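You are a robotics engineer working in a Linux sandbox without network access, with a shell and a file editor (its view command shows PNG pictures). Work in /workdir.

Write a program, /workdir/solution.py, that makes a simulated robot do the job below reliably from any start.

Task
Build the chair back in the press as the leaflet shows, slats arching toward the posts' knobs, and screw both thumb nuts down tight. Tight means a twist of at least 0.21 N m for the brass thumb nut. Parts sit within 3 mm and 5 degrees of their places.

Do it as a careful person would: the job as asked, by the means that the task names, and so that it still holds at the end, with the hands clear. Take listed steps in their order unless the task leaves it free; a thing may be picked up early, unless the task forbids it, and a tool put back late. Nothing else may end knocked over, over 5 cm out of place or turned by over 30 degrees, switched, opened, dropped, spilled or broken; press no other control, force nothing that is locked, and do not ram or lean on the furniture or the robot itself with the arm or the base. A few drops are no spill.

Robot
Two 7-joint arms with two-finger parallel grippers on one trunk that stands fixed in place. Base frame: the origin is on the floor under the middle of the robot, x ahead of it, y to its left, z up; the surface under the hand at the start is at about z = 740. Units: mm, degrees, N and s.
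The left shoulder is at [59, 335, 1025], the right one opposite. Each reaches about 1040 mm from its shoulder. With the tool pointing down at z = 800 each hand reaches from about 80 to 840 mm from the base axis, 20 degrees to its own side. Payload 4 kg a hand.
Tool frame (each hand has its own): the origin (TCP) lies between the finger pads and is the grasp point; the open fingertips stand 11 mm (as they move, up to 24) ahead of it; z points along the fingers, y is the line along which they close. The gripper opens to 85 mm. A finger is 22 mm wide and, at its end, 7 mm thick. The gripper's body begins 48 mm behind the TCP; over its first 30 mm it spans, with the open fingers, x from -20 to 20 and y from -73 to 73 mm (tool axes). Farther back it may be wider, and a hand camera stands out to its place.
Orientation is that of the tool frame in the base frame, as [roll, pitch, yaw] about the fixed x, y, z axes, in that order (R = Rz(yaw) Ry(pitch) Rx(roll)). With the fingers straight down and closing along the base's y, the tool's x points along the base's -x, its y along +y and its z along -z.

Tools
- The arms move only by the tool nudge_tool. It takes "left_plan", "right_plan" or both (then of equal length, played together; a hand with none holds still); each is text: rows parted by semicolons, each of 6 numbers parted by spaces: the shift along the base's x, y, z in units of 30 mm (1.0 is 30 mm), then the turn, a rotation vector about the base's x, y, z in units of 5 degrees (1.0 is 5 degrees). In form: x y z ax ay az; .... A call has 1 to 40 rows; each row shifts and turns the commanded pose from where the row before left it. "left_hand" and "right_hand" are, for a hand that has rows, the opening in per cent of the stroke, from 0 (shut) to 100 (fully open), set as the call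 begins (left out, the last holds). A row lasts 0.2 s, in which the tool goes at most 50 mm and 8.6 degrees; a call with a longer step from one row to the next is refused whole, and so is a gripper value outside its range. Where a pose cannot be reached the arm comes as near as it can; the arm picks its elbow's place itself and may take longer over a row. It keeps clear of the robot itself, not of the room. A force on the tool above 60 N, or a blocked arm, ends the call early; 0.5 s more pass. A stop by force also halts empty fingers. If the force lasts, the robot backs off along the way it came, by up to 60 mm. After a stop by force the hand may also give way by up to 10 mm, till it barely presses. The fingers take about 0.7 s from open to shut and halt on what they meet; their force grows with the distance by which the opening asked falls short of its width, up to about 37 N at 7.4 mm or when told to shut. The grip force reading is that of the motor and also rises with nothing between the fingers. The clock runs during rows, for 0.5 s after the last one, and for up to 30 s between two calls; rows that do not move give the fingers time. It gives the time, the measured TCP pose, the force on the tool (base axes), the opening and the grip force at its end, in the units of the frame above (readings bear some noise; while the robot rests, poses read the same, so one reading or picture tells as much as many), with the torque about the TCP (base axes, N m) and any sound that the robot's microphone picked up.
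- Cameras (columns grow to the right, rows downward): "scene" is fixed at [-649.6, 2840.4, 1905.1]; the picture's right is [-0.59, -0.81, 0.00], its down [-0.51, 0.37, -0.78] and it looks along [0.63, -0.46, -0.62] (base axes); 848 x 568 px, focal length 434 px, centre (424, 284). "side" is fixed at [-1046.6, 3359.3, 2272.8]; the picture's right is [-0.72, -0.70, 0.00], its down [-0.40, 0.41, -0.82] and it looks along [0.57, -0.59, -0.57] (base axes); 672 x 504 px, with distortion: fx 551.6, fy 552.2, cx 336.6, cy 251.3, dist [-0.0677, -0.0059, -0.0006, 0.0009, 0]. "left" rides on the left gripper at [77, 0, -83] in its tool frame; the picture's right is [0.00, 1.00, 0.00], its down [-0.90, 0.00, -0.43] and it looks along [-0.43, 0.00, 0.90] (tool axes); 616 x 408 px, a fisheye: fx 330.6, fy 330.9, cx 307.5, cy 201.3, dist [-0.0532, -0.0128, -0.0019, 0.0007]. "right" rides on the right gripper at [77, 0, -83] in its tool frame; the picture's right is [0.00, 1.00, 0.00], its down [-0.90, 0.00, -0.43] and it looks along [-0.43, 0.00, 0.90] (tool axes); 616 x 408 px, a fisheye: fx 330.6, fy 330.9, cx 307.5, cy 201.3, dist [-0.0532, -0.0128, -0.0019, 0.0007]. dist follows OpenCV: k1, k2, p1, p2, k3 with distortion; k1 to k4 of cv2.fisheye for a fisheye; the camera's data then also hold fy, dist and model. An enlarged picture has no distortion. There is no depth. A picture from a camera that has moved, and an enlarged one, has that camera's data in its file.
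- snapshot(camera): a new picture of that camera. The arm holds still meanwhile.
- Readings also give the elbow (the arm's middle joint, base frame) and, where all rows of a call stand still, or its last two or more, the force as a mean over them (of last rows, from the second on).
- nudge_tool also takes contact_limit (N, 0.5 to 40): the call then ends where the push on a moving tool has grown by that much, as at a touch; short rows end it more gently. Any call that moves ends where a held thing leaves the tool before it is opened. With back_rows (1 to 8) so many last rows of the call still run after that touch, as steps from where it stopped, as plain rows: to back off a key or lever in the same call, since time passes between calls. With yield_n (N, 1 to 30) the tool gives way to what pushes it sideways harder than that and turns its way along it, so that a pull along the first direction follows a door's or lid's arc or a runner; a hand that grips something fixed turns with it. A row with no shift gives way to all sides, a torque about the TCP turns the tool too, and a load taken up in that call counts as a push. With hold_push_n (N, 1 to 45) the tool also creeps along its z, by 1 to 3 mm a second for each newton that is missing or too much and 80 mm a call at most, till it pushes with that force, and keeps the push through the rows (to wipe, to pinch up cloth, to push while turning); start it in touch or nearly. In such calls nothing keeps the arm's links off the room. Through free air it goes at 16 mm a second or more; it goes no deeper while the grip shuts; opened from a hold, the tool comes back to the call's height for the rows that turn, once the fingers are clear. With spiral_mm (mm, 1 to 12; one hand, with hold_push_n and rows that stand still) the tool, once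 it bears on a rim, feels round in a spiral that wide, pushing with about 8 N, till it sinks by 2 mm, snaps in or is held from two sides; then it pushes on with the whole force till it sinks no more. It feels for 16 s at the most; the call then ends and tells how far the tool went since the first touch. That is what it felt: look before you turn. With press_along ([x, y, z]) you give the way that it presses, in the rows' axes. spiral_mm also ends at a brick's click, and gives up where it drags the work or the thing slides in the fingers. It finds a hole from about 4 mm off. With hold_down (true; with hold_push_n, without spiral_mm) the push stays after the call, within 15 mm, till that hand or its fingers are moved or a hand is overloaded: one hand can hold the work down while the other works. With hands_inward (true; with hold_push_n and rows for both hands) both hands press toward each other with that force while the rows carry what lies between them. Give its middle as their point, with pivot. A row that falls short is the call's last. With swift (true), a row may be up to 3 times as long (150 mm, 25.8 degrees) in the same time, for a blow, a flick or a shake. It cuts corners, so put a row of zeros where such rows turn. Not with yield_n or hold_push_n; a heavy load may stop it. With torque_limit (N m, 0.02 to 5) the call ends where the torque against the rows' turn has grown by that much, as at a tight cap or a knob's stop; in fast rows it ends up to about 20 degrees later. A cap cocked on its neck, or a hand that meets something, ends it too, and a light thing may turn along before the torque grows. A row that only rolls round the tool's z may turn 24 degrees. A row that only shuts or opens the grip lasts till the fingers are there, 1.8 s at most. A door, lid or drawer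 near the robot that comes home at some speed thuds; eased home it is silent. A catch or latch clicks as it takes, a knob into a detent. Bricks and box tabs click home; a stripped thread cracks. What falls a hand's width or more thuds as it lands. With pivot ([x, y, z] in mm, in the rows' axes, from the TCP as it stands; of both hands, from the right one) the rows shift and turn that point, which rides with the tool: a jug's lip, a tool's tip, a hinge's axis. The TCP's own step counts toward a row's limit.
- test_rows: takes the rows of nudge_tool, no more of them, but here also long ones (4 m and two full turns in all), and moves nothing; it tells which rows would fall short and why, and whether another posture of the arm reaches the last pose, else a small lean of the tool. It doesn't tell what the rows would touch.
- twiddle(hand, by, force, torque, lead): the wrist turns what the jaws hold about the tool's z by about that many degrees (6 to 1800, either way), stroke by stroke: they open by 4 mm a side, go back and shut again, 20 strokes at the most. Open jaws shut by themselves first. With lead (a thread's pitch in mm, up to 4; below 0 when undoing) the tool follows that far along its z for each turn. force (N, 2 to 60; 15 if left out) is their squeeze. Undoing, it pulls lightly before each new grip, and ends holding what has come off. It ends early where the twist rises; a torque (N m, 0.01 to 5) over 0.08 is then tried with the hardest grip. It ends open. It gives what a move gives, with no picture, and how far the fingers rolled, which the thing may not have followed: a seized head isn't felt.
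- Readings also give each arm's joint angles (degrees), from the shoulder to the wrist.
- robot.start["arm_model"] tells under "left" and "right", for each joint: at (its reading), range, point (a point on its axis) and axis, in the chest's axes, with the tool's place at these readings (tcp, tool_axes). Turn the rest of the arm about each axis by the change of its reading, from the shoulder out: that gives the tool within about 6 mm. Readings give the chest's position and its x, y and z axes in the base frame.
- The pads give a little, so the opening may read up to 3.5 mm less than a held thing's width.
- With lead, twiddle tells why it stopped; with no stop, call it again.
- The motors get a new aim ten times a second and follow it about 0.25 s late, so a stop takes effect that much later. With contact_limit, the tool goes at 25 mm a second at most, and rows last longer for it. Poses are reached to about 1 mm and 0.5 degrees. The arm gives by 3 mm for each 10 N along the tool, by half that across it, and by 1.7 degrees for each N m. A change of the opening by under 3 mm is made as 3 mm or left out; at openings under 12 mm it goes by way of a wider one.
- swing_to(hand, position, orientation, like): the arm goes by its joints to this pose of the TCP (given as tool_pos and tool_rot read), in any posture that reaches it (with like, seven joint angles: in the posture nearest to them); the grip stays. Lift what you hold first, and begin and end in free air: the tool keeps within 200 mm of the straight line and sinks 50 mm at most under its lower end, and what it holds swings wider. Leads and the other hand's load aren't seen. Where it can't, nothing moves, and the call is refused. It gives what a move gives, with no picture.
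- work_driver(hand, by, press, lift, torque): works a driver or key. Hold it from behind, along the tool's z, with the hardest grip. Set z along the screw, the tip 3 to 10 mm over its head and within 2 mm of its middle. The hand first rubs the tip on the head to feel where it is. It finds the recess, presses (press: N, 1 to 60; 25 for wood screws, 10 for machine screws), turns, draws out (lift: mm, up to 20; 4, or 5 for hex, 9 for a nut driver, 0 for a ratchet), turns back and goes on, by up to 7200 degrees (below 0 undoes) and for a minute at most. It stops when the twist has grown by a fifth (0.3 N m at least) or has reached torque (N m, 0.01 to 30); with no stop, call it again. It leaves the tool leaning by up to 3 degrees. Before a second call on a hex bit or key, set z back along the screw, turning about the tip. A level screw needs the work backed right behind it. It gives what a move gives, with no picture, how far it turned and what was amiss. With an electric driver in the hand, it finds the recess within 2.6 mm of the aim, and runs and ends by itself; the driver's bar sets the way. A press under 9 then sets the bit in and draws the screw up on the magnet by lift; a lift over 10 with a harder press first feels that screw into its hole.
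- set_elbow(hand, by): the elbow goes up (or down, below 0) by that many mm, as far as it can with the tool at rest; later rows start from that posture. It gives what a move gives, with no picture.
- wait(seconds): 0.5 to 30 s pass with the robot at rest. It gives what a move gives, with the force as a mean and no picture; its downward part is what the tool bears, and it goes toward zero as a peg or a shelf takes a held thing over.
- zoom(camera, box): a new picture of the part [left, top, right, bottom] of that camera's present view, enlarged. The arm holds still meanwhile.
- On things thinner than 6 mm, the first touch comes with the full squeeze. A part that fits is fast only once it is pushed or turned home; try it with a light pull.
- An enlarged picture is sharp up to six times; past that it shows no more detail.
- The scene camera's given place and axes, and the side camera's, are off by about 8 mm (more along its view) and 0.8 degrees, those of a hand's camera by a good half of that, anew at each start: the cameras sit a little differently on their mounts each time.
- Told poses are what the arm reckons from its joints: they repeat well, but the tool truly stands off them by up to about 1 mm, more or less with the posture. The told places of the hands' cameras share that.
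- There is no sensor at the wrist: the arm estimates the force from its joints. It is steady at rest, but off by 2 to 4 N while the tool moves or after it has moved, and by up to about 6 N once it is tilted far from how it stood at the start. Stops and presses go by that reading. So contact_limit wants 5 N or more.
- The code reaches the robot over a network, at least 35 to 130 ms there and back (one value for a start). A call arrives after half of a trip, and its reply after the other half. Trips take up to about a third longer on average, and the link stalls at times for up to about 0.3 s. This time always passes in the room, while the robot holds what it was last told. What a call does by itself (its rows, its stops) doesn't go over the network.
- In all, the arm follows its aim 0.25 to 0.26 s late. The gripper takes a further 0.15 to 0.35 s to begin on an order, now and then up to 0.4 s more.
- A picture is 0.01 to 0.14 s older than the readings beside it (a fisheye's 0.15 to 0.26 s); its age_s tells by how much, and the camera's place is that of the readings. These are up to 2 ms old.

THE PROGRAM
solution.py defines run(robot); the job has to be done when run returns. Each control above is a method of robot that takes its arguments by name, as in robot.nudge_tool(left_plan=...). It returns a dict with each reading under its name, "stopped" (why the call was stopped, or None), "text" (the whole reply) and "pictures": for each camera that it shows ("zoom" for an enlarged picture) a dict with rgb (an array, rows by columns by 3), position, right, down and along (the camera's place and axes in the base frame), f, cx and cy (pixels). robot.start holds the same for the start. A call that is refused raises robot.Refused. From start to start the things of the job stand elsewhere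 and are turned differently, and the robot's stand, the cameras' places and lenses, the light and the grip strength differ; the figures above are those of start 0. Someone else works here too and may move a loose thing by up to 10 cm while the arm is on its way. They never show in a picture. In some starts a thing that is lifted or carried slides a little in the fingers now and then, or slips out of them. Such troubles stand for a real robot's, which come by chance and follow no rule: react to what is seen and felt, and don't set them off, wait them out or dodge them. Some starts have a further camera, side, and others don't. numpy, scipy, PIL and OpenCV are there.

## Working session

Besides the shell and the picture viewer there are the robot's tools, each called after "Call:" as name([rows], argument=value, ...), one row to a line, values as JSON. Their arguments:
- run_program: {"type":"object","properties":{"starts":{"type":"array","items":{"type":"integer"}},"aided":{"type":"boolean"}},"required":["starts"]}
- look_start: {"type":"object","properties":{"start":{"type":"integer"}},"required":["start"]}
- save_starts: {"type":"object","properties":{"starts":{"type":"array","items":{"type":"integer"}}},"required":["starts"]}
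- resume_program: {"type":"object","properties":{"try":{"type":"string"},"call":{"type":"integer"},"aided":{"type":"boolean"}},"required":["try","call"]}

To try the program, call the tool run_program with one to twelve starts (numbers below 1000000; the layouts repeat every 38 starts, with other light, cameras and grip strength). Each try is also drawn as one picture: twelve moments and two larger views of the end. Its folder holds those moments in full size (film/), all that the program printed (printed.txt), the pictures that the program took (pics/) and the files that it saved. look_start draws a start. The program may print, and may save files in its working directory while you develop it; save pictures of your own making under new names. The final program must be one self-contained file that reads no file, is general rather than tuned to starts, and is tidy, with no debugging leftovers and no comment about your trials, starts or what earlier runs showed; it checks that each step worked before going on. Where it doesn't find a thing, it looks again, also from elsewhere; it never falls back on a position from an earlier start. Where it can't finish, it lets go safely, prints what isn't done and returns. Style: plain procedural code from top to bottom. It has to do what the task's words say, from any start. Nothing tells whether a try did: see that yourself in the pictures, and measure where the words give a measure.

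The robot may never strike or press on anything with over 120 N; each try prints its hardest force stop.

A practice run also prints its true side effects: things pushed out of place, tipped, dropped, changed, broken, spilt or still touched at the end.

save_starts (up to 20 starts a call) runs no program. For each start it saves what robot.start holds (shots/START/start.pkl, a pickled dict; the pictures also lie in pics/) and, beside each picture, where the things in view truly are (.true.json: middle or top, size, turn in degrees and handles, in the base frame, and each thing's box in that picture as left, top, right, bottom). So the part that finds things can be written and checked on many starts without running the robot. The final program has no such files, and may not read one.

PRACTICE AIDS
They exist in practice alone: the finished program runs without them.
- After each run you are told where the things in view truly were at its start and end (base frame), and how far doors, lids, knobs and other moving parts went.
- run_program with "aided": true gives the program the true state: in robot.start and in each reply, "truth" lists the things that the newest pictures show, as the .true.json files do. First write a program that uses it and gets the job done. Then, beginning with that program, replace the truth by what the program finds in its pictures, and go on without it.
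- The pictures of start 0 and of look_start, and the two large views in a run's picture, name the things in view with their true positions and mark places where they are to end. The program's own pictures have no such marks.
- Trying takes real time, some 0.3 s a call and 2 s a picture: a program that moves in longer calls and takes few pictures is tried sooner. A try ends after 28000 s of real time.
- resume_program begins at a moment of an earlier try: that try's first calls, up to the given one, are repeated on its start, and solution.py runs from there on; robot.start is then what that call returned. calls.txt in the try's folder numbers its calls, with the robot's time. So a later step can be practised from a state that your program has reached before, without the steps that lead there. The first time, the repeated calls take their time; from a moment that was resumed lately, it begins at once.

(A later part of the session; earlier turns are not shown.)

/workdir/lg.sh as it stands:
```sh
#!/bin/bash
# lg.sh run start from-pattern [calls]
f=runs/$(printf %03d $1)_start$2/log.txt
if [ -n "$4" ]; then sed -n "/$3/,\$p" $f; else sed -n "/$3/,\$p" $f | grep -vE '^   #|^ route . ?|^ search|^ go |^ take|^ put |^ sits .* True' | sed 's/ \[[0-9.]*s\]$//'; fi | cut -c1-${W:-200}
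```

Call:
run_program(starts=[65,71,11,8,42,44,47,50,72,73,74,75], aided=true)

```text
start 65: the program ran to its end; ended at 785 s after 637 calls; force stops 0; side effects: none; picture: runs/038_start65/film.png
truly, at the start (base frame, mm): ash chair post middle [455.0, 35.0, 754.0], turned -98.0 degrees; ash chair post middle [552.0, -75.0, 754.0], turned -92.0 degrees; short oak rung middle [550.0, 364.0, 818.0], turned -66.0 degrees; short oak rung middle [600.0, 387.0, 818.0], turned -66.0 degrees; short oak rung middle [650.0, 409.0, 818.0], turned -66.0 degrees; arched cherry slat middle [579.0, 298.0, 818.0], turned -66.0 degrees; arched cherry slat middle [629.0, 321.0, 818.0], turned -66.0 degrees; arched cherry slat middle [680.0, 343.0, 818.0], turned -66.0 degrees; walnut saddle block middle [489.0, -269.0, 752.0], turned 6.0 degrees; walnut saddle block middle [576.0, -326.0, 752.0], turned -127.0 degrees; press bar middle [611.0, -24.0, 750.0], turned -91.0 degrees; steel washer middle [740.0, -360.0, 756.0], turned -81.0 degrees; steel washer middle [751.0, -429.0, 756.0], turned -81.0 degrees; brass thumb nut middle [589.0, -416.0, 747.0], turned 161.0 degrees; brass thumb nut middle [524.0, -399.0, 747.0], turned -178.0 degrees
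truly, at the end (base frame, mm): ash chair post middle [703.0, -47.0, 782.0], turned -90.0 degrees; ash chair post middle [702.0, -47.0, 920.0], turned -90.0 degrees; short oak rung middle [703.0, 120.0, 851.0], turned -120.0 degrees; short oak rung middle [703.0, 60.0, 851.0], turned -90.0 degrees; short oak rung middle [703.0, 0.0, 851.0], turned -105.0 degrees; arched cherry slat middle [703.0, -191.0, 851.0], turned -90.0 degrees; arched cherry slat middle [703.0, -71.0, 851.0], turned -90.0 degrees; arched cherry slat middle [703.0, -131.0, 851.0], turned -90.0 degrees; walnut saddle block middle [506.0, 206.0, 765.0], turned 148.0 degrees; walnut saddle block middle [617.0, -100.0, 754.0], turned 128.0 degrees; press bar middle [550.0, -37.0, 750.0], turned -91.0 degrees; steel washer middle [740.0, -360.0, 756.0], turned -81.0 degrees; steel washer middle [751.0, -429.0, 756.0], turned -81.0 degrees; brass thumb nut middle [589.0, -416.0, 747.0], turned 161.0 degrees; brass thumb nut middle [524.0, -399.0, 747.0], turned -178.0 degrees
Not done: the saddles, the bar, the washers, the thumb nuts, tightening the nuts (found no way to take a saddle).

start 71: the program ran to its end; ended at 1306 s after 854 calls; force stops 0; side effects: none; picture: runs/038_start71/film.png
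truly, at the start (base frame, mm): ash chair post middle [446.0, -88.0, 754.0], turned -95.0 degrees; ash chair post middle [542.0, -61.0, 754.0], turned -92.0 degrees; short oak rung middle [463.0, 333.0, 818.0], turned -91.0 degrees; short oak rung middle [518.0, 332.0, 818.0], turned -91.0 degrees; short oak rung middle [573.0, 331.0, 818.0], turned -91.0 degrees; arched cherry slat middle [462.0, 261.0, 818.0], turned -91.0 degrees; arched cherry slat middle [517.0, 260.0, 818.0], turned -91.0 degrees; arched cherry slat middle [572.0, 259.0, 818.0], turned -91.0 degrees; walnut saddle block middle [470.0, -483.0, 752.0], turned 25.0 degrees; walnut saddle block middle [545.0, -449.0, 752.0], turned 158.0 degrees; press bar middle [624.0, -122.0, 750.0], turned -93.0 degrees; steel washer middle [655.0, -435.0, 756.0], turned -89.0 degrees; steel washer middle [657.0, -505.0, 756.0], turned -89.0 degrees; brass thumb nut middle [454.0, -333.0, 747.0], turned 51.0 degrees; brass thumb nut middle [730.0, -384.0, 747.0], turned 56.0 degrees
truly, at the end (base frame, mm): ash chair post middle [703.0, -98.0, 782.0], turned -90.0 degrees; ash chair post middle [703.0, -98.0, 920.0], turned -90.0 degrees; short oak rung middle [703.0, 69.0, 851.0], turned -90.0 degrees; short oak rung middle [703.0, 9.0, 851.0], turned -104.0 degrees; short oak rung middle [703.0, -51.0, 851.0], turned -104.0 degrees; arched cherry slat middle [703.0, -242.0, 850.0], turned -90.0 degrees; arched cherry slat middle [703.0, -182.0, 850.0], turned -90.0 degrees; arched cherry slat middle [703.0, -122.0, 851.0], turned -90.0 degrees; walnut saddle block middle [703.0, -206.0, 933.0], turned 90.0 degrees; walnut saddle block middle [703.0, 39.0, 934.0], turned -90.0 degrees; press bar middle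 [704.0, -90.0, 955.0], turned -90.0 degrees; steel washer middle [703.0, 149.0, 967.0], turned -45.0 degrees; steel washer middle [704.0, -330.0, 966.0], turned -68.0 degrees; brass thumb nut middle [703.0, 150.0, 976.0], turned 175.0 degrees; brass thumb nut middle [703.0, -330.0, 975.0], turned 121.0 degrees
The chair back is in the press and both thumb nuts are tight.

start 11: the program ran to its end; ended at 1288 s after 830 calls; force stops 0; side effects: none; picture: runs/038_start11/film.png
truly, at the start (base frame, mm): ash chair post middle [530.0, 37.0, 754.0], turned -89.0 degrees; ash chair post middle [611.0, 39.0, 754.0], turned -90.0 degrees; short oak rung middle [568.0, 411.0, 818.0], turned -84.0 degrees; short oak rung middle [622.0, 417.0, 818.0], turned -84.0 degrees; short oak rung middle [677.0, 423.0, 818.0], turned -84.0 degrees; arched cherry slat middle [575.0, 339.0, 818.0], turned -84.0 degrees; arched cherry slat middle [630.0, 345.0, 818.0], turned -84.0 degrees; arched cherry slat middle [685.0, 351.0, 818.0], turned -84.0 degrees; walnut saddle block middle [531.0, -281.0, 752.0], turned -147.0 degrees; walnut saddle block middle [538.0, -389.0, 752.0], turned 56.0 degrees; press bar middle [672.0, -22.0, 750.0], turned -89.0 degrees; steel washer middle [708.0, -332.0, 756.0], turned -78.0 degrees; steel washer middle [722.0, -400.0, 756.0], turned -78.0 degrees; brass thumb nut middle [611.0, -256.0, 747.0], turned 91.0 degrees; brass thumb nut middle [464.0, -88.0, 747.0], turned 77.0 degrees; parts block middle [626.0, 384.0, 751.0], turned -84.0 degrees
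truly, at the end (base frame, mm): ash chair post middle [753.0, 3.0, 782.0], turned -90.0 degrees; ash chair post middle [753.0, 3.0, 920.0], turned -90.0 degrees; short oak rung middle [753.0, 170.0, 851.0], turned -134.0 degrees; short oak rung middle [753.0, 110.0, 851.0], turned -132.0 degrees; short oak rung middle [753.0, 50.0, 851.0], turned -120.0 degrees; arched cherry slat middle [753.0, -21.0, 851.0], turned -90.0 degrees; arched cherry slat middle [753.0, -81.0, 851.0], turned -90.0 degrees; arched cherry slat middle [753.0, -141.0, 850.0], turned -90.0 degrees; walnut saddle block middle [753.0, 140.0, 934.0], turned -90.0 degrees; walnut saddle block middle [753.0, -105.0, 933.0], turned 90.0 degrees; press bar middle [754.0, 10.0, 955.0], turned -90.0 degrees; steel washer middle [753.0, 249.0, 967.0], turned -99.0 degrees; steel washer middle [753.0, -231.0, 966.0], turned -51.0 degrees; brass thumb nut middle [753.0, -230.0, 975.0], turned -13.0 degrees; brass thumb nut middle [753.0, 250.0, 976.0], turned -91.0 degrees
The chair back is in the press and both thumb nuts are tight.

start 8: the program ran to its end; ended at 1197 s after 724 calls; force stops 0; side effects: none; picture: runs/038_start8/film.png
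truly, at the start (base frame, mm): ash chair post middle [370.0, -21.0, 754.0], turned -88.0 degrees; ash chair post middle [440.0, -75.0, 754.0], turned -89.0 degrees; short oak rung middle [453.0, 297.0, 818.0], turned -60.0 degrees; short oak rung middle [501.0, 325.0, 818.0], turned -60.0 degrees; short oak rung middle [548.0, 352.0, 818.0], turned -60.0 degrees; arched cherry slat middle [489.0, 235.0, 818.0], turned -60.0 degrees; arched cherry slat middle [536.0, 262.0, 818.0], turned -60.0 degrees; arched cherry slat middle [584.0, 289.0, 818.0], turned -60.0 degrees; walnut saddle block middle [411.0, -406.0, 752.0], turned 55.0 degrees; walnut saddle block middle [757.0, -498.0, 752.0], turned -99.0 degrees; press bar middle [509.0, -116.0, 750.0], turned -86.0 degrees; steel washer middle [545.0, -419.0, 756.0], turned -88.0 degrees; steel washer middle [547.0, -489.0, 756.0], turned -88.0 degrees; brass thumb nut middle [337.0, -326.0, 747.0], turned -27.0 degrees; brass thumb nut middle [382.0, -484.0, 747.0], turned -21.0 degrees; parts block middle [517.0, 296.0, 751.0], turned -60.0 degrees
truly, at the end (base frame, mm): ash chair post middle [603.0, -97.0, 782.0], turned -90.0 degrees; ash chair post middle [603.0, -98.0, 920.0], turned -90.0 degrees; short oak rung middle [603.0, 69.0, 851.0], turned -90.0 degrees; short oak rung middle [603.0, 9.0, 851.0], turned -106.0 degrees; short oak rung middle [603.0, -51.0, 851.0], turned -105.0 degrees; arched cherry slat middle [603.0, -242.0, 850.0], turned -90.0 degrees; arched cherry slat middle [603.0, -122.0, 851.0], turned -90.0 degrees; arched cherry slat middle [603.0, -182.0, 851.0], turned -90.0 degrees; walnut saddle block middle [603.0, 39.0, 934.0], turned -90.0 degrees; walnut saddle block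 middle [603.0, -206.0, 933.0], turned -90.0 degrees; press bar middle [604.0, -90.0, 955.0], turned -90.0 degrees; steel washer middle [603.0, -330.0, 966.0], turned -69.0 degrees; steel washer middle [603.0, 150.0, 967.0], turned 130.0 degrees; brass thumb nut middle [603.0, -330.0, 975.0], turned -70.0 degrees; brass thumb nut middle [603.0, 150.0, 976.0], turned 162.0 degrees
The chair back is in the press and both thumb nuts are tight.

start 42: the program ran to its end; ended at 3638 s after 1978 calls; force stops 0; side effects: none; picture: runs/038_start42/film.png
truly, at the start (base frame, mm): ash chair post middle [485.0, -1.0, 754.0], turned -88.0 degrees; ash chair post middle [593.0, -47.0, 754.0], turned -91.0 degrees; short oak rung middle [565.0, 401.0, 818.0], turned -120.0 degrees; short oak rung middle [613.0, 374.0, 818.0], turned -120.0 degrees; short oak rung middle [661.0, 347.0, 818.0], turned -120.0 degrees; arched cherry slat middle [529.0, 339.0, 818.0], turned -120.0 degrees; arched cherry slat middle [577.0, 311.0, 818.0], turned -120.0 degrees; arched cherry slat middle [625.0, 284.0, 818.0], turned -120.0 degrees; walnut saddle block middle [873.0, -462.0, 752.0], turned -132.0 degrees; walnut saddle block middle [625.0, -392.0, 752.0], turned -90.0 degrees; press bar middle [661.0, -56.0, 750.0], turned -88.0 degrees; steel washer middle [728.0, -367.0, 756.0], turned -98.0 degrees; steel washer middle [719.0, -436.0, 756.0], turned -98.0 degrees; brass thumb nut middle [594.0, -328.0, 747.0], turned 54.0 degrees; brass thumb nut middle [507.0, -468.0, 747.0], turned -125.0 degrees
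truly, at the end (base frame, mm): ash chair post middle [753.0, -47.0, 782.0], turned -90.0 degrees; ash chair post middle [753.0, -47.0, 920.0], turned -90.0 degrees; short oak rung middle [753.0, 120.0, 851.0], turned -106.0 degrees; short oak rung middle [753.0, 60.0, 851.0], turned -150.0 degrees; short oak rung middle [753.0, 0.0, 851.0], turned -150.0 degrees; arched cherry slat middle [753.0, -71.0, 851.0], turned -90.0 degrees; arched cherry slat middle [753.0, -131.0, 851.0], turned -90.0 degrees; arched cherry slat middle [753.0, -191.0, 851.0], turned -90.0 degrees; walnut saddle block middle [753.0, -155.0, 934.0], turned -90.0 degrees; walnut saddle block middle [753.0, 89.0, 934.0], turned 90.0 degrees; press bar middle [649.0, -42.0, 750.0], turned -87.0 degrees; steel washer middle [728.0, -367.0, 756.0], turned -98.0 degrees; steel washer middle [719.0, -436.0, 756.0], turned -98.0 degrees; brass thumb nut middle [594.0, -328.0, 747.0], turned 54.0 degrees; brass thumb nut middle [507.0, -468.0, 747.0], turned -125.0 degrees
Not done: the bar, the washers, the thumb nuts, tightening the nuts (the bar did not stay in its place).

start 44: the program ran to its end; ended at 1178 s after 748 calls; force stops 0; side effects: none; picture: runs/038_start44/film.png
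truly, at the start (base frame, mm): ash chair post middle [398.0, -19.0, 754.0], turned -85.0 degrees; ash chair post middle [488.0, -65.0, 754.0], turned -94.0 degrees; short oak rung middle [497.0, 346.0, 818.0], turned -69.0 degrees; short oak rung middle [549.0, 366.0, 818.0], turned -69.0 degrees; short oak rung middle [600.0, 385.0, 818.0], turned -69.0 degrees; arched cherry slat middle [523.0, 279.0, 818.0], turned -69.0 degrees; arched cherry slat middle [574.0, 298.0, 818.0], turned -69.0 degrees; arched cherry slat middle [626.0, 318.0, 818.0], turned -69.0 degrees; walnut saddle block middle [361.0, -285.0, 752.0], turned -178.0 degrees; walnut saddle block middle [404.0, -417.0, 752.0], turned 169.0 degrees; press bar middle [564.0, -45.0, 750.0], turned -92.0 degrees; steel washer middle [601.0, -362.0, 756.0], turned -88.0 degrees; steel washer middle [604.0, -432.0, 756.0], turned -88.0 degrees; brass thumb nut middle [427.0, -319.0, 747.0], turned 143.0 degrees; brass thumb nut middle [498.0, -391.0, 747.0], turned -171.0 degrees
truly, at the end (base frame, mm): ash chair post middle [653.0, -47.0, 782.0], turned -90.0 degrees; ash chair post middle [653.0, -47.0, 920.0], turned -90.0 degrees; short oak rung middle [653.0, 120.0, 851.0], turned -105.0 degrees; short oak rung middle [653.0, 60.0, 851.0], turned -136.0 degrees; short oak rung middle [653.0, 0.0, 851.0], turned -89.0 degrees; arched cherry slat middle [653.0, -191.0, 850.0], turned -90.0 degrees; arched cherry slat middle [653.0, -71.0, 851.0], turned -90.0 degrees; arched cherry slat middle [653.0, -131.0, 851.0], turned -90.0 degrees; walnut saddle block middle [654.0, -156.0, 933.0], turned -90.0 degrees; walnut saddle block middle [653.0, 90.0, 934.0], turned -90.0 degrees; press bar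 middle [653.0, -40.0, 955.0], turned -90.0 degrees; steel washer middle [654.0, 200.0, 967.0], turned -17.0 degrees; steel washer middle [654.0, -280.0, 966.0], turned -85.0 degrees; brass thumb nut middle [653.0, 200.0, 976.0], turned -37.0 degrees; brass thumb nut middle [653.0, -280.0, 975.0], turned 47.0 degrees
The chair back is in the press and both thumb nuts are tight.

start 47: the program ran to its end; ended at 1223 s after 777 calls; force stops 0; side effects: none; picture: runs/038_start47/film.png
truly, at the start (base frame, mm): ash chair post middle [376.0, -82.0, 754.0], turned -91.0 degrees; ash chair post middle [480.0, 5.0, 754.0], turned -80.0 degrees; short oak rung middle [546.0, 347.0, 818.0], turned -84.0 degrees; short oak rung middle [601.0, 352.0, 818.0], turned -84.0 degrees; short oak rung middle [655.0, 358.0, 818.0], turned -84.0 degrees; arched cherry slat middle [553.0, 275.0, 818.0], turned -84.0 degrees; arched cherry slat middle [608.0, 281.0, 818.0], turned -84.0 degrees; arched cherry slat middle [663.0, 286.0, 818.0], turned -84.0 degrees; walnut saddle block middle [471.0, -295.0, 752.0], turned 105.0 degrees; walnut saddle block middle [384.0, -367.0, 752.0], turned 162.0 degrees; press bar middle [575.0, -28.0, 750.0], turned -89.0 degrees; steel washer middle [625.0, -373.0, 756.0], turned -83.0 degrees; steel washer middle [633.0, -443.0, 756.0], turned -83.0 degrees; brass thumb nut middle [474.0, -451.0, 747.0], turned 38.0 degrees; brass thumb nut middle [539.0, -368.0, 747.0], turned 130.0 degrees
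truly, at the end (base frame, mm): ash chair post middle [653.0, -47.0, 782.0], turned -90.0 degrees; ash chair post middle [654.0, -47.0, 920.0], turned -90.0 degrees; short oak rung middle [653.0, 120.0, 851.0], turned -120.0 degrees; short oak rung middle [653.0, 60.0, 851.0], turned -135.0 degrees; short oak rung middle [654.0, 0.0, 851.0], turned -120.0 degrees; arched cherry slat middle [654.0, -71.0, 851.0], turned -90.0 degrees; arched cherry slat middle [654.0, -131.0, 850.0], turned -90.0 degrees; arched cherry slat middle [654.0, -191.0, 850.0], turned -90.0 degrees; walnut saddle block middle [653.0, 89.0, 934.0], turned 90.0 degrees; walnut saddle block middle [654.0, -155.0, 933.0], turned -90.0 degrees; press bar middle [654.0, -40.0, 955.0], turned -90.0 degrees; steel washer middle [653.0, 199.0, 967.0], turned -45.0 degrees; steel washer middle [654.0, -280.0, 966.0], turned -67.0 degrees; brass thumb nut middle [653.0, -280.0, 975.0], turned -78.0 degrees; brass thumb nut middle [653.0, 200.0, 976.0], turned -68.0 degrees
The chair back is in the press and both thumb nuts are tight.

start 50: the program ran to its end; ended at 1226 s after 734 calls; force stops 0; side effects: none; picture: runs/038_start50/film.png
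truly, at the start (base frame, mm): ash chair post middle [399.0, -7.0, 754.0], turned 97.0 degrees; ash chair post middle [486.0, -4.0, 754.0], turned -91.0 degrees; short oak rung middle [502.0, 395.0, 818.0], turned -83.0 degrees; short oak rung middle [557.0, 402.0, 818.0], turned -83.0 degrees; short oak rung middle [611.0, 409.0, 818.0], turned -83.0 degrees; arched cherry slat middle [511.0, 324.0, 818.0], turned -83.0 degrees; arched cherry slat middle [566.0, 331.0, 818.0], turned -83.0 degrees; arched cherry slat middle [620.0, 338.0, 818.0], turned -83.0 degrees; walnut saddle block middle [479.0, -268.0, 752.0], turned -25.0 degrees; walnut saddle block middle [450.0, -369.0, 752.0], turned 75.0 degrees; press bar middle [573.0, -8.0, 750.0], turned -95.0 degrees; steel washer middle [616.0, -354.0, 756.0], turned -81.0 degrees; steel washer middle [627.0, -423.0, 756.0], turned -81.0 degrees; brass thumb nut middle [704.0, -402.0, 747.0], turned 91.0 degrees; brass thumb nut middle [539.0, -414.0, 747.0], turned 160.0 degrees
truly, at the end (base frame, mm): ash chair post middle [653.0, -47.0, 782.0], turned -90.0 degrees; ash chair post middle [653.0, -48.0, 919.0], turned -90.0 degrees; short oak rung middle [653.0, 120.0, 851.0], turned -135.0 degrees; short oak rung middle [653.0, 60.0, 851.0], turned -150.0 degrees; short oak rung middle [653.0, -1.0, 851.0], turned -120.0 degrees; arched cherry slat middle [653.0, -72.0, 851.0], turned -90.0 degrees; arched cherry slat middle [653.0, -132.0, 850.0], turned -90.0 degrees; arched cherry slat middle [654.0, -192.0, 850.0], turned -90.0 degrees; walnut saddle block middle [653.0, 89.0, 934.0], turned -90.0 degrees; walnut saddle block middle [653.0, -155.0, 933.0], turned -90.0 degrees; press bar middle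 [654.0, -40.0, 955.0], turned -90.0 degrees; steel washer middle [653.0, -280.0, 966.0], turned -114.0 degrees; steel washer middle [654.0, 200.0, 967.0], turned -20.0 degrees; brass thumb nut middle [653.0, -280.0, 975.0], turned -110.0 degrees; brass thumb nut middle [653.0, 200.0, 976.0], turned -47.0 degrees
The chair back is in the press and both thumb nuts are tight.

start 72: the program ran to its end; ended at 1247 s after 804 calls; force stops 0; side effects: none; picture: runs/038_start72/film.png
truly, at the start (base frame, mm): ash chair post middle [462.0, 22.0, 754.0], turned -94.0 degrees; ash chair post middle [521.0, -8.0, 754.0], turned -90.0 degrees; short oak rung middle [453.0, 387.0, 818.0], turned -89.0 degrees; short oak rung middle [508.0, 388.0, 818.0], turned -89.0 degrees; short oak rung middle [563.0, 389.0, 818.0], turned -89.0 degrees; arched cherry slat middle [455.0, 315.0, 818.0], turned -89.0 degrees; arched cherry slat middle [510.0, 316.0, 818.0], turned -89.0 degrees; arched cherry slat middle [565.0, 317.0, 818.0], turned -89.0 degrees; walnut saddle block middle [438.0, -364.0, 752.0], turned 108.0 degrees; walnut saddle block middle [525.0, -410.0, 752.0], turned -147.0 degrees; press bar middle [598.0, -2.0, 750.0], turned -94.0 degrees; steel washer middle [616.0, -309.0, 756.0], turned -75.0 degrees; steel washer middle [634.0, -377.0, 756.0], turned -75.0 degrees; brass thumb nut middle [508.0, -332.0, 747.0], turned -125.0 degrees; brass thumb nut middle [812.0, -408.0, 747.0], turned 90.0 degrees; parts block middle [509.0, 355.0, 751.0], turned -89.0 degrees
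truly, at the end (base frame, mm): ash chair post middle [703.0, 3.0, 782.0], turned -90.0 degrees; ash chair post middle [703.0, 2.0, 920.0], turned -90.0 degrees; short oak rung middle [703.0, 169.0, 851.0], turned -105.0 degrees; short oak rung middle [703.0, 109.0, 851.0], turned -101.0 degrees; short oak rung middle [703.0, 50.0, 851.0], turned -120.0 degrees; arched cherry slat middle [703.0, -82.0, 850.0], turned -90.0 degrees; arched cherry slat middle [703.0, -22.0, 851.0], turned -90.0 degrees; arched cherry slat middle [703.0, -142.0, 850.0], turned -90.0 degrees; walnut saddle block middle [703.0, 137.0, 934.0], turned 90.0 degrees; walnut saddle block middle [703.0, -107.0, 933.0], turned -90.0 degrees; press bar middle [703.0, 9.0, 955.0], turned -90.0 degrees; steel washer middle [704.0, 250.0, 967.0], turned -95.0 degrees; steel washer middle [703.0, -230.0, 966.0], turned -54.0 degrees; brass thumb nut middle [703.0, 250.0, 976.0], turned 36.0 degrees; brass thumb nut middle [703.0, -230.0, 975.0], turned -114.0 degrees
The chair back is in the press and both thumb nuts are tight.

start 73: the program ran to its end; ended at 1606 s after 1015 calls; force stops 0; side effects: none; picture: runs/038_start73/film.png
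truly, at the start (base frame, mm): ash chair post middle [443.0, -17.0, 754.0], turned 100.0 degrees; ash chair post middle [542.0, -32.0, 754.0], turned -90.0 degrees; short oak rung middle [543.0, 428.0, 818.0], turned -89.0 degrees; short oak rung middle [598.0, 429.0, 818.0], turned -89.0 degrees; short oak rung middle [653.0, 430.0, 818.0], turned -89.0 degrees; arched cherry slat middle [545.0, 356.0, 818.0], turned -89.0 degrees; arched cherry slat middle [600.0, 357.0, 818.0], turned -89.0 degrees; arched cherry slat middle [655.0, 358.0, 818.0], turned -89.0 degrees; walnut saddle block middle [748.0, -317.0, 752.0], turned -37.0 degrees; walnut saddle block middle [421.0, -396.0, 752.0], turned -149.0 degrees; press bar middle [610.0, 52.0, 750.0], turned -92.0 degrees; steel washer middle [598.0, -291.0, 756.0], turned -71.0 degrees; steel washer middle [621.0, -357.0, 756.0], turned -71.0 degrees; brass thumb nut middle [484.0, -301.0, 747.0], turned -109.0 degrees; brass thumb nut middle [501.0, -389.0, 747.0], turned 46.0 degrees; washer rest middle [609.0, -324.0, 747.0], turned -71.0 degrees
truly, at the end (base frame, mm): ash chair post middle [703.0, 3.0, 782.0], turned -90.0 degrees; ash chair post middle [703.0, 3.0, 920.0], turned -90.0 degrees; short oak rung middle [703.0, 170.0, 851.0], turned -102.0 degrees; short oak rung middle [703.0, 110.0, 851.0], turned -114.0 degrees; short oak rung middle [703.0, 50.0, 851.0], turned -120.0 degrees; arched cherry slat middle [703.0, -21.0, 851.0], turned -90.0 degrees; arched cherry slat middle [703.0, -81.0, 850.0], turned -90.0 degrees; arched cherry slat middle [703.0, -141.0, 850.0], turned -90.0 degrees; walnut saddle block middle [704.0, -105.0, 933.0], turned -90.0 degrees; walnut saddle block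 middle [703.0, 139.0, 934.0], turned -90.0 degrees; press bar middle [704.0, 9.0, 955.0], turned -90.0 degrees; steel washer middle [704.0, 250.0, 967.0], turned -97.0 degrees; steel washer middle [703.0, -230.0, 966.0], turned -55.0 degrees; brass thumb nut middle [703.0, 250.0, 976.0], turned 29.0 degrees; brass thumb nut middle [703.0, -230.0, 975.0], turned -75.0 degrees
The chair back is in the press and both thumb nuts are tight.

start 74: the program ran to its end; ended at 1182 s after 777 calls; force stops 0; side effects: none; picture: runs/038_start74/film.png
truly, at the start (base frame, mm): ash chair post middle [391.0, 114.0, 754.0], turned -95.0 degrees; ash chair post middle [468.0, 45.0, 754.0], turned -91.0 degrees; short oak rung middle [480.0, 380.0, 818.0], turned -58.0 degrees; short oak rung middle [526.0, 410.0, 818.0], turned -58.0 degrees; short oak rung middle [573.0, 439.0, 818.0], turned -58.0 degrees; arched cherry slat middle [518.0, 320.0, 818.0], turned -58.0 degrees; arched cherry slat middle [565.0, 349.0, 818.0], turned -58.0 degrees; arched cherry slat middle [611.0, 379.0, 818.0], turned -58.0 degrees; walnut saddle block middle [456.0, -267.0, 752.0], turned 74.0 degrees; walnut saddle block middle [425.0, -410.0, 752.0], turned -156.0 degrees; press bar middle [529.0, -30.0, 750.0], turned -91.0 degrees; steel washer middle [661.0, -343.0, 756.0], turned -80.0 degrees; steel washer middle [673.0, -412.0, 756.0], turned -80.0 degrees; brass thumb nut middle [502.0, -359.0, 747.0], turned 47.0 degrees; brass thumb nut middle [593.0, -237.0, 747.0], turned 173.0 degrees; parts block middle [544.0, 382.0, 751.0], turned -58.0 degrees
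truly, at the end (base frame, mm): ash chair post middle [653.0, 3.0, 782.0], turned -90.0 degrees; ash chair post middle [653.0, 3.0, 920.0], turned -90.0 degrees; short oak rung middle [653.0, 170.0, 851.0], turned -105.0 degrees; short oak rung middle [653.0, 110.0, 851.0], turned -105.0 degrees; short oak rung middle [653.0, 50.0, 851.0], turned -120.0 degrees; arched cherry slat middle [653.0, -141.0, 850.0], turned -90.0 degrees; arched cherry slat middle [653.0, -21.0, 851.0], turned -90.0 degrees; arched cherry slat middle [653.0, -81.0, 851.0], turned -90.0 degrees; walnut saddle block middle [653.0, 139.0, 934.0], turned 90.0 degrees; walnut saddle block middle [653.0, -105.0, 933.0], turned 90.0 degrees; press bar middle [654.0, 10.0, 955.0], turned -90.0 degrees; steel washer middle [653.0, 249.0, 967.0], turned -144.0 degrees; steel washer middle [653.0, -230.0, 966.0], turned -50.0 degrees; brass thumb nut middle [653.0, 250.0, 976.0], turned 129.0 degrees; brass thumb nut middle [653.0, -230.0, 975.0], turned -18.0 degrees
The chair back is in the press and both thumb nuts are tight.

start 75: the program ran to its end; ended at 4206 s after 3502 calls; force stops 0; side effects: none; picture: runs/038_start75/film.png
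truly, at the start (base frame, mm): ash chair post middle [456.0, 90.0, 754.0], turned -90.0 degrees; ash chair post middle [513.0, -40.0, 754.0], turned -90.0 degrees; short oak rung middle [519.0, 438.0, 818.0], turned -79.0 degrees; short oak rung middle [573.0, 448.0, 818.0], turned -79.0 degrees; short oak rung middle [627.0, 458.0, 818.0], turned -79.0 degrees; arched cherry slat middle [532.0, 367.0, 818.0], turned -79.0 degrees; arched cherry slat middle [587.0, 377.0, 818.0], turned -79.0 degrees; arched cherry slat middle [641.0, 388.0, 818.0], turned -79.0 degrees; walnut saddle block middle [437.0, -164.0, 752.0], turned -2.0 degrees; walnut saddle block middle [479.0, -392.0, 752.0], turned -98.0 degrees; press bar middle [605.0, 7.0, 750.0], turned -96.0 degrees; steel washer middle [666.0, -325.0, 756.0], turned -75.0 degrees; steel washer middle [684.0, -393.0, 756.0], turned -75.0 degrees; brass thumb nut middle [577.0, -399.0, 747.0], turned 32.0 degrees; brass thumb nut middle [507.0, -317.0, 747.0], turned -146.0 degrees
truly, at the end (base frame, mm): ash chair post middle [703.0, 3.0, 782.0], turned -90.0 degrees; ash chair post middle [710.0, 4.0, 920.0], turned -90.0 degrees; short oak rung middle [707.0, 171.0, 851.0], turned -135.0 degrees; short oak rung middle [706.0, 111.0, 851.0], turned -120.0 degrees; short oak rung middle [706.0, 51.0, 851.0], turned -123.0 degrees; arched cherry slat middle [706.0, -20.0, 851.0], turned -90.0 degrees; arched cherry slat middle [706.0, -80.0, 851.0], turned -90.0 degrees; arched cherry slat middle [706.0, -140.0, 851.0], turned -90.0 degrees; walnut saddle block middle [712.0, 141.0, 934.0], turned 91.0 degrees; walnut saddle block middle [763.0, -24.0, 754.0], turned -15.0 degrees; press bar middle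 [744.0, 14.0, 945.0], turned -80.0 degrees; steel washer middle [666.0, -325.0, 756.0], turned -75.0 degrees; steel washer middle [684.0, -393.0, 756.0], turned -75.0 degrees; brass thumb nut middle [577.0, -399.0, 747.0], turned 32.0 degrees; brass thumb nut middle [507.0, -317.0, 747.0], turned -146.0 degrees
Not done: the upper post, the saddles, the bar, the washers, the thumb nuts, tightening the nuts (did not find a post).
```

```bash
cd /workdir; for s in 65 71 11 8 42 44 47 50 72 73 74 75; do echo "== $s: $(grep -c 'goes_in False' runs/038_start$s/log.txt) retries; $(tail -1 runs/038_start$s/log.txt)"; grep -n "build raised\|^ hunt\|heard" runs/038_start$s/log.txt | sed 's/F \[.*J \[[^]]*\]//' | cut -c1-170 | head -12; done
```

```text
== 65: 4 retries; === end clock 785 real 1357
926:   #500 604s nudge l [703.0, -29.3, 1029.5] [-179.9, -55.2, -91.5]   STOP heard: thud, thud | stopped in row 4 (left hand): the held thing left the tool; the commande
1005: hunt (548.3 -38.5 750.0 y88.3 t0.0) [49.7s]
1048:  !! build raised Trouble('a saddle is not in its place')
1269: hunt (615.8 -100.3 754.0 y-53.0 t90.0) [110.8s]
1333: hunt (615.6 -100.8 754.0 y-52.6 t90.0) [30.3s]
1419:  !! build raised Trouble('found no way to take a saddle')
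1506:  !! build raised Trouble('found no way to take a saddle')
1593:  !! build raised Trouble('found no way to take a saddle')
1680:  !! build raised Trouble('found no way to take a saddle')
== 71: 0 retries; === end clock 1306 real 2093
== 11: 0 retries; === end clock 1288 real 1981
== 8: 0 retries; === end clock 1197 real 1821
== 42: 0 retries; === end clock 3638 real 6376
2102:  !! build raised Trouble('the bar did not stay in its place')
3356:  !! build raised Trouble('the bar did not stay in its place')
4640:  !! build raised Trouble('the bar did not stay in its place')
5951:  !! build raised Trouble('the bar did not stay in its place')
== 44: 0 retries; === end clock 1178 real 1836
609: hunt (652.5 90.8 932.9 y89.5 t1.4) [15.8s]
== 47: 0 retries; === end clock 1223 real 1878
== 50: 0 retries; === end clock 1226 real 1945
== 72: 0 retries; === end clock 1247 real 1907
506:  !! build raised Trouble('the post slipped out of the fingers')
558: hunt (521.9 -6.7 753.4 y-89.6 t179.0) [20.5s]
== 73: 0 retries; === end clock 1606 real 2327
522: hunt (443.7 -17.3 754.0 y99.4 t0.0) [264.3s]
1132:  !! build raised Trouble('the bar is not where it was')
1364:  !! build raised Trouble('the nut slipped out of the fingers')
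1391: hunt (478.2 -294.3 746.8 y-79.5 t1.5) [13.7s]
== 74: 0 retries; === end clock 1182 real 1822
823:  !! build raised Trouble('could not get hold of the nut')
== 75: 3 retries; === end clock 4206 real 6299
882:  !! build raised Trouble('the bar slipped out of the fingers')
1511:  !! build raised Trouble('did not find a bar')
2267:  !! build raised Trouble('did not find a bar')
2416: hunt (744.6 16.0 943.9 y-79.9 t5.0) [117.9s]
2462:  !! build raised Trouble('a post is not in its place')
3649:  !! build raised Trouble('did not find a post')
4994:  !! build raised Trouble('did not find a post')
6109:  !! build raised Trouble('did not find a post')
7511:  !! build raised Trouble('did not find a post')
```

```bash
cd /workdir; W=210 ./lg.sh 38 65 '=== 8 built' | grep -v "look_round saddle" | head -90
```

```text
=== 8 built, at call 303 clock 404 real 679 missing []
 sits saddle 0 False [-216.4 -357.2 -182.     0.     0.   -83.7]
 sits saddle 1 False [-130.  -415.  -182.     0.     0.   -36.6]
 sits saddle 0 False [-215.  -112.2 -182.     0.     0.   -83.7]
 sits saddle 1 False [-128.6 -170.  -182.     0.     0.   -36.6]
 choose_grasp saddle 0 right cost 2.9 w28/44/44 pick (486.5 -258.9 776.8 y-84.0 t40.0) place (694.8 89.4 958.8 y-0.3 t40.0)
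 choose_grasp saddle 1 right cost 3.8 w28/44/44 pick (566.7 -320.3 776.8 y-36.9 t40.0) place (694.8 89.4 958.8 y-0.3 t40.0)
  fit130 still_there saddle 0 r sure 0.69 ev 51 moved [ 1.  -0.7  0.   0.   0.  -0.4] -> (488.5 -268.5 752.0 y5.5 t0.0) true saddle d[-0.5  0.5  0. ] y6.0 t0
 look_at left True cost 0.5
  fit131 bearings  r sure 0.68 ev 10 moved [ 0.3 -0.4 -0.   0.   0.  -0.3] -> (704.2 88.9 922.0 y-0.3 t0.0) 
  fit132 bearings  l sure 0.64 ev 26 moved [3.  1.1 0.1 0.  0.  0.1] -> (682.7 104.6 922.1 y0.1 t0.0) 
  fit133 measure_hold saddle 0 rl sure 0.74 ev 86 moved [ 0.4  0.1  0.3  0.  -0.5  0. ] -> (704.1 89.6 977.6 y-90.2 t0.4) true saddle d[ 1.1 -0.4 -0.4] y90.0 t0
  fit134 measure_hold saddle 0 rl sure 0.74 ev 83 moved [ 0.4  0.2  0.5  0.1  0.4 -0. ] -> (704.1 89.6 977.8 y-90.2 t0.5) true saddle d[ 1.1 -0.4 -0.2] y90.0 t0
  fit135 measure_hold saddle 0 rl sure 0.80 ev 87 moved [-0.4  0.  -0.1 -0.   1.2  0.1] -> (704.5 89.3 934.7 y-90.7 t0.8) true saddle d[ 0.5  0.3 -0.3] y89.0 t0
  fit136 measure_hold saddle 0 rl sure 0.81 ev 87 moved [-0.4 -0.1 -0.2 -0.   1.2  0. ] -> (704.5 89.2 934.7 y-90.7 t0.8) true saddle d[ 0.5  0.2 -0.3] y89.0 t0
 goes_in True
  fit137 look_for saddle 0 rl sure 0.87 ev 133 moved [-0.3 -0.2 -0.7  0.4  0.2  0.1] -> (703.9 89.1 933.3 y-90.5 t0.4) true saddle d[-0.1 -0.9 -0.7] y89.0 t0
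  fit138 look_for saddle 0 rl sure 0.87 ev 132 moved [-0.3 -0.2 -0.7  0.4  0.2  0.1] -> (703.9 89.1 933.3 y-90.5 t0.4) true saddle d[-0.1 -0.9 -0.7] y89.0 t0
=== 9 built, at call 329 clock 440 real 733 missing []
 sits saddle 1 False [-128.6 -170.  -182.     0.     0.   -36.6]
 choose_grasp saddle 1 right cost 1.6 w28/44/44 pick (570.3 -323.0 778.4 y-36.9 t20.0) place (698.0 -155.7 960.4 y-0.3 t20.0)
  fit139 still_there saddle 1 r sure 0.81 ev 39 moved [ 1.7 -1.   0.   0.   0.  -0.2] -> (575.6 -326.7 752.0 y52.8 t0.0) true saddle d[-0.4 -0.7  0. ] y-127.0 t0
 look_at left True cost 0.2
  fit140 bearings  r sure 0.71 ev 30 moved [ 0.5  0.4  0.   0.   0.  -0.1] -> (703.0 -155.2 922.0 y-0.1 t0.0) 
  fit141 bearings  l sure 0.76 ev 50 moved [ 0.7 -0.2  0.   0.   0.   0.3] -> (679.1 -141.8 922.0 y0.3 t0.0) 
  fit142 measure_hold saddle 1 rl sure 0.67 ev 92 moved [ 0.5 -0.2 -1.9 -0.  -1.7 -0.2] -> (703.0 -155.8 974.9 y-90.3 t1.7) true saddle d[-0.  -0.8 -0.1] y-90.0 t2
  fit143 measure_hold saddle 1 rl sure 0.66 ev 92 moved [ 0.5 -0.2 -1.9 -0.  -1.7 -0.1] -> (703.0 -155.8 974.9 y-90.2 t1.7) true saddle d[-0.  -0.8 -0.1] y-90.0 t2
  fit144 measure_hold saddle 1 rl sure 0.77 ev 96 moved [-0.1 -0.1 -0.1  0.   0.   0.1] -> (703.0 -155.2 934.3 y-90.2 t0.1) true saddle d[-0.  -0.2  0.3] y-90.0 t0
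  fit145 measure_hold saddle 1 rl sure 0.71 ev 91 moved [-0.1 -0.   0.2 -0.   0.7  0. ] -> (703.0 -155.2 934.6 y-90.2 t0.8) true saddle d[ 0.  -0.2  0.6] y-90.0 t0
 goes_in True
  fit146 look_for saddle 1 rl sure 0.82 ev 108 moved [-0.   0.3  0.3  0.5  0.2  0.2] -> (702.9 -155.4 934.4 y-90.2 t0.6) true saddle d[-0.1 -0.4  0.4] y-90.0 t0
  fit147 look_for saddle 1 rl sure 0.82 ev 108 moved [-0.   0.3  0.3  0.5  0.2  0.2] -> (702.9 -155.4 934.4 y-90.2 t0.6) true saddle d[-0.1 -0.4  0.4] y-90.0 t0
=== 10 built, at call 357 clock 471 real 778 missing []
 look_at left True cost 1.1
  fit148 look_for post 0 l sure 0.69 ev 142 moved [-1.6 -0.5  0.2 -0.9  0.9  0.3] -> (701.5 -48.2 782.2 y-90.0 t1.3) true post d[-1.5 -1.2  0.2] y-90.0 t0
  fit149 look_for post 0 l sure 0.56 ev 132 moved [-4.   1.   3.5 -0.5  0.9  0.6] -> (699.1 -46.6 785.5 y-89.7 t1.0) true post d[-3.9  0.4  3.5] y-90.0 t0
  fit150 look_for rung 2 l sure 0.52 ev 54 moved [-1.4 -0.2  0.1 -0.5  0.4  0.1] -> (702.0 -0.9 851.1 y-60.2 t0.6) true rung d[-1.  -0.9  0.1] y-105.0 t0
  fit151 look_for rung 2 l sure 0.52 ev 53 moved [-1.4 -0.2  0.4 -0.5  0.4  0.1] -> (702.0 -0.9 851.4 y-60.2 t0.6) true rung d[-1.  -0.9  0.4] y-105.0 t0
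  fit152 look_for rung 1 l sure 0.52 ev 52 moved [-1.3 -0.2  0.2 -0.5  0.3 -0.2] -> (702.4 59.2 851.2 y-30.5 t0.6) true rung d[-0.6 -0.8  0.2] y-90.0 t0
  fit153 look_for rung 1 l sure 0.52 ev 52 moved [-1.3 -0.1  1.5 -0.5  0.3 -0.1] -> (702.4 59.2 852.5 y-30.5 t0.6) true rung d[-0.6 -0.8  1.5] y-90.0 t0
  fit154 look_for rung 0 l sure 0.52 ev 54 moved [-1.4 -0.   0.1 -0.5  0.2 -0.2] -> (702.7 119.3 851.1 y-30.5 t0.6) true rung d[-0.3 -0.7  0.1] y-120.0 t0
  fit155 look_for rung 0 l sure 0.52 ev 54 moved [-1.4  0.   0.5 -0.5  0.2 -0.2] -> (702.7 119.3 851.5 y-30.5 t0.6) true rung d[-0.3 -0.7  0.5] y-120.0 t0
  fit156 look_for slat 0 l sure 0.69 ev 62 moved [ 1.1  0.   0.9 -0.1  0.8  0. ] -> (703.4 -185.9 851.9 y-90.3 t0.8) true slat d[ 0.4 -1.2  0.9] y-90.0 t0
  fit157 look_for slat 0 l sure 0.69 ev 62 moved [ 0.7  0.4  1.4 -0.1  0.8  0.1] -> (703.0 -185.6 852.4 y-90.2 t0.8) true slat d[ 0.  -0.9  1.4] y-90.0 t0
  fit158 look_for slat 2 l sure 0.73 ev 63 moved [ 0.3  0.2  0.6 -0.1  0.9 -0.2] -> (702.9 -125.8 851.6 y-90.6 t0.9) true slat d[-0.1 -1.1  0.6] y-90.0 t0
  fit159 look_for slat 2 l sure 0.73 ev 62 moved [-0.   0.3  1.  -0.1  0.9 -0.2] -> (702.7 -125.6 852.0 y-90.5 t0.9) true slat d[-0.4 -0.9  1. ] y-90.0 t0
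  fit160 look_for slat 1 l sure 0.75 ev 61 moved [-0.9  0.4  0.5 -0.2  0.9 -0.2] -> (702.1 -65.5 851.5 y-90.5 t0.9) true slat d[-0.9 -0.8  0.5] y-90.0 t0
  fit161 look_for slat 1 l sure 0.75 ev 61 moved [-1.1  0.5  0.7 -0.2  0.9 -0.2] -> (701.9 -65.4 851.7 y-90.5 t0.9) true slat d[-1.1 -0.7  0.7] y-90.0 t0
  fit162 look_for post 1 l sure 0.67 ev 92 moved [-1.5  0.4  0.9 -0.5  0.5  0.6] -> (701.6 -47.3 920.9 y-89.7 t179.3) true post d[-1.4 -0.3  0.9] y-90.0 t180
  fit163 look_for post 1 l sure 0.67 ev 93 moved [-1.6  0.4  1.  -0.5  0.5  0.7] -> (701.5 -47.3 921.0 y-89.7 t179.3) true post d[-1.5 -0.3  1. ] y-90.0 t180
  fit164 look_for saddle 0 l sure 0.82 ev 61 moved [-0.5 -0.1 -2.4 -0.7  0.9 -0.1] -> (703.4 89.2 931.6 y-90.4 t1.1) true saddle d[-0.6 -0.8 -2.4] y90.0 t0
  fit165 look_for saddle 0 l sure 0.82 ev 61 moved [ 0.4 -0.1 -3.2 -0.8  0.8 -0.2] -> (704.2 89.2 930.8 y-90.5 t1.2) true saddle d[ 0.2 -0.8 -3.2] y90.0 t0
  fit166 look_for saddle 1 l sure 0.81 ev 65 moved [ 1.4 -0.4 -0.5  0.6  0.3  0.4] -> (703.9 -156.1 933.5 y-89.9 t0.7) true saddle d[ 0.9 -1.1 -0.5] y-90.0 t0
  fit167 look_for saddle 1 l sure 0.82 ev 64 moved [ 1.7 -0.5 -0.7  0.7  0.3  0.4] -> (704.2 -156.2 933.3 y-89.9 t0.7) true saddle d[ 1.2 -1.2 -0.7] y-90.0 t0
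 audit 
 sits bar False [ -92.7   17.3 -206.     0.     0.    -0.6]
 choose_grasp bar left cost 5.4 w30/46/46 pick (610.7 -10.8 765.6 y-90.9 t50.0) place (703.2 -28.0 971.6 y-90.3 t50.0)
 look_at right True cost 0.0
  fit168 still_there bar r sure 0.45 ev 139 moved [ 1.6 -2.9  0.   0.   0.   0.1] -> (612.1 -26.3 750.0 y89.1 t0.0) true bar d[ 1.1 -2.3  0. ] y-91.0 t0
  fit169 still_there bar ll sure 0.50 ev 88 moved [-0.   0.   0.   0.   0.   0.7] -> (612.1 -26.3 750.0 y89.8 t0.0) true bar d[ 1.1 -2.3  0. ] y-91.0 t0
 look_at right True cost 0.2
  fit170 bearings  ll sure 0.40 ev 7 moved [ 2.2 -1.7  0.2  0.   0.   0.1] -> (705.4 -42.4 946.2 y0.1 t0.0) 
  fit171 bearings  r sure 0.62 ev 81 moved [-0.   1.2  0.7  0.   0.   0.2] -> (715.7 -299.5 946.7 y0.2 t0.0) 
  fit172 measure_hold bar llr sure 0.51 ev 77 moved [ 0.2 -0.3 -0.4 -0.3 -0.  -0.1] -> (680.5 -63.4 1028.3 y-90.3 t0.5) true bar d[ 0.5 -2.4 -0.7] y-91.0 t1
  fit173 measure_hold bar llr sure 0.59 ev 65 moved [-0.1 -0.5  3.8  0.7  0.  -0.1] -> (680.2 -63.5 1032.4 y-90.3 t0.6) true bar d[ 0.2 -2.5  3.4] y-91.0 t1
  fit174 measure_hold bar llr sure 0.30 ev 69 moved [ 0.1 -0.1 -0.6  1.7  0.   0.2] -> (705.2 -42.5 985.7 y-89.8 t1.6) true bar d[ 1.2 -2.5 -1.3] y-90.0 t2
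  fit175 measure_hold bar llr sure 0.32 ev 75 moved [ 0.1  0.1  0.1  2.1 -0.   0.2] -> (705.3 -42.3 986.4 y-89.8 t1.9) true bar d[ 1.3 -2.3 -0.6] y-90.0 t2
 goes_in False
 look_at right True cost 0.7
  fit176 look_for post 0 r sure 0.61 ev 150 moved [-1.7 -0.1  0.2 -0.2  0.7 -0.3] -> (701.5 -47.8 782.2 y-90.6 t0.8) true post d[-1.5 -0.8  0.2] y-90.0 t0
  fit177 look_for post 0 r sure 0.61 ev 150 moved [-1.7 -0.1  0.2 -0.2  0.7 -0.3] -> (701.5 -47.8 782.2 y-90.6 t0.8) true post d[-1.5 -0.8  0.2] y-90.0 t0
  fit178 look_for rung 2 r sure 0.52 ev 60 moved [-0.9 -0.8  0.2  0.   0.2 -0.2] -> (702.4 -1.5 851.2 y-60.5 t0.2) true rung d[-0.6 -1.5  0.2] y-105.0 t0
  fit179 look_for rung 2 r sure 0.52 ev 59 moved [-1.  -0.8  1.3  0.   0.2 -0.2] -> (702.3 -1.5 852.3 y-60.5 t0.2) true rung d[-0.7 -1.5  1.3] y-105.0 t0
  fit180 look_for rung 1 r sure 0.52 ev 58 moved [-0.8 -0.7  0.2  0.1  0.3  0.1] -> (702.9 58.6 851.2 y-30.2 t0.3) true rung d[-0.1 -1.4  0.2] y-90.0 t0
  fit181 look_for rung 1 r sure 0.52 ev 57 moved [-0.9 -0.8  1.3  0.1  0.3  0.1] -> (702.8 58.5 852.3 y-30.2 t0.3) true rung d[-0.2 -1.5  1.3] y-90.0 t0
  fit182 look_for rung 0 r sure 0.52 ev 60 moved [-0.5 -0.6  0.2  0.   0.1 -0.3] -> (703.5 118.7 851.2 y-30.6 t0.1) true rung d[ 0.5 -1.3  0.2] y-120.0 t0
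  fit183 look_for rung 0 r sure 0.52 ev 61 moved [-0.5 -0.6  0.8  0.   0.2 -0.3] -> (703.5 118.7 851.8 y-30.6 t0.2) true rung d[ 0.5 -1.3  0.8] y-120.0 t0
  fit184 look_for slat 0 r sure 0.77 ev 58 moved [-1.7  0.5 -0.5  0.2  0.2 -0.3] -> (700.6 -185.5 850.5 y-90.6 t0.3) true slat d[-2.5 -0.8 -0.5] y-90.0 t0
  fit185 look_for slat 0 r sure 0.75 ev 57 moved [ 1.8 -0.8 -3.3  0.1  0.4  0.4] -> (704.1 -186.8 847.7 y-90.0 t0.4) true slat d[ 1.1 -2.1 -3.3] y-90.0 t0
  fit186 look_for slat 2 r sure 0.78 ev 62 moved [-2.1  0.1  1.   0.1  0.9 -0.9] -> (700.5 -125.9 852.0 y-91.2 t0.9) true slat d[-2.6 -1.2  1. ] y-90.0 t0
  fit187 look_for slat 2 r sure 0.79 ev 63 moved [-2.5  0.1  1.5  0.   0.8 -0.9] -> (700.2 -125.9 852.5 y-91.2 t0.8) true slat d[-3.  -1.2  1.5] y-90.0 t0
  fit188 look_for slat 1 r sure 0.75 ev 61 moved [-2.1 -0.2  0.5 -0.   1.  -0.1] -> (700.9 -66.2 851.5 y-90.4 t1.0) true slat d[-2.2 -1.5  0.5] y-90.0 t0
  fit189 look_for slat 1 r sure 0.75 ev 61 moved [-2.3 -0.3  0.8 -0.1  1.  -0.2] -> (700.7 -66.3 851.8 y-90.5 t1.0) true slat d[-2.4 -1.6  0.8] y-90.0 t0
  fit190 look_for post 1 rr sure 0.54 ev 115 moved [-0.6 -0.7 -0.   0.1  0.2  0. ] -> (702.5 -48.4 920.0 y-90.3 t179.7) true post d[-0.5 -1.4 -0. ] y-90.0 t180
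  fit191 look_for post 1 rr sure 0.54 ev 115 moved [-0.6 -0.7 -0.   0.1  0.2  0. ] -> (702.5 -48.4 920.0 y-90.3 t179.7) true post d[-0.5 -1.4 -0. ] y-90.0 t180
  fit192 look_for saddle 0 r sure 0.82 ev 63 moved [ 1.8  0.1 -1.9 -0.4  0.7 -0.5] -> (705.7 89.4 932.1 y-90.8 t0.8) true saddle d[ 1.7 -0.6 -1.9] y90.0 t0
  fit193 look_for saddle 0 r sure 0.84 ev 64 moved [ 2.3  0.4 -2.2 -0.4  0.7 -0.5] -> (706.2 89.7 931.8 y-90.9 t0.8) true saddle d[ 2.2 -0.3 -2.2] y90.0 t0
  fit194 look_for saddle 1 r sure 0.92 ev 69 moved [ 0.7 -0.7 -1.8 -0.6  1.  -0.5] -> (703.2 -156.4 932.2 y-90.8 t1.2) true saddle d[ 0.2 -1.4 -1.8] y-90.0 t0
  fit195 look_for saddle 1 r sure 0.93 ev 69 moved [ 1.3 -0.8 -2.3 -0.5  0.9 -0.4] -> (703.8 -156.5 931.7 y-90.7 t1.0) true saddle d[ 0.8 -1.5 -2.3] y-90.0 t0
 audit 
```

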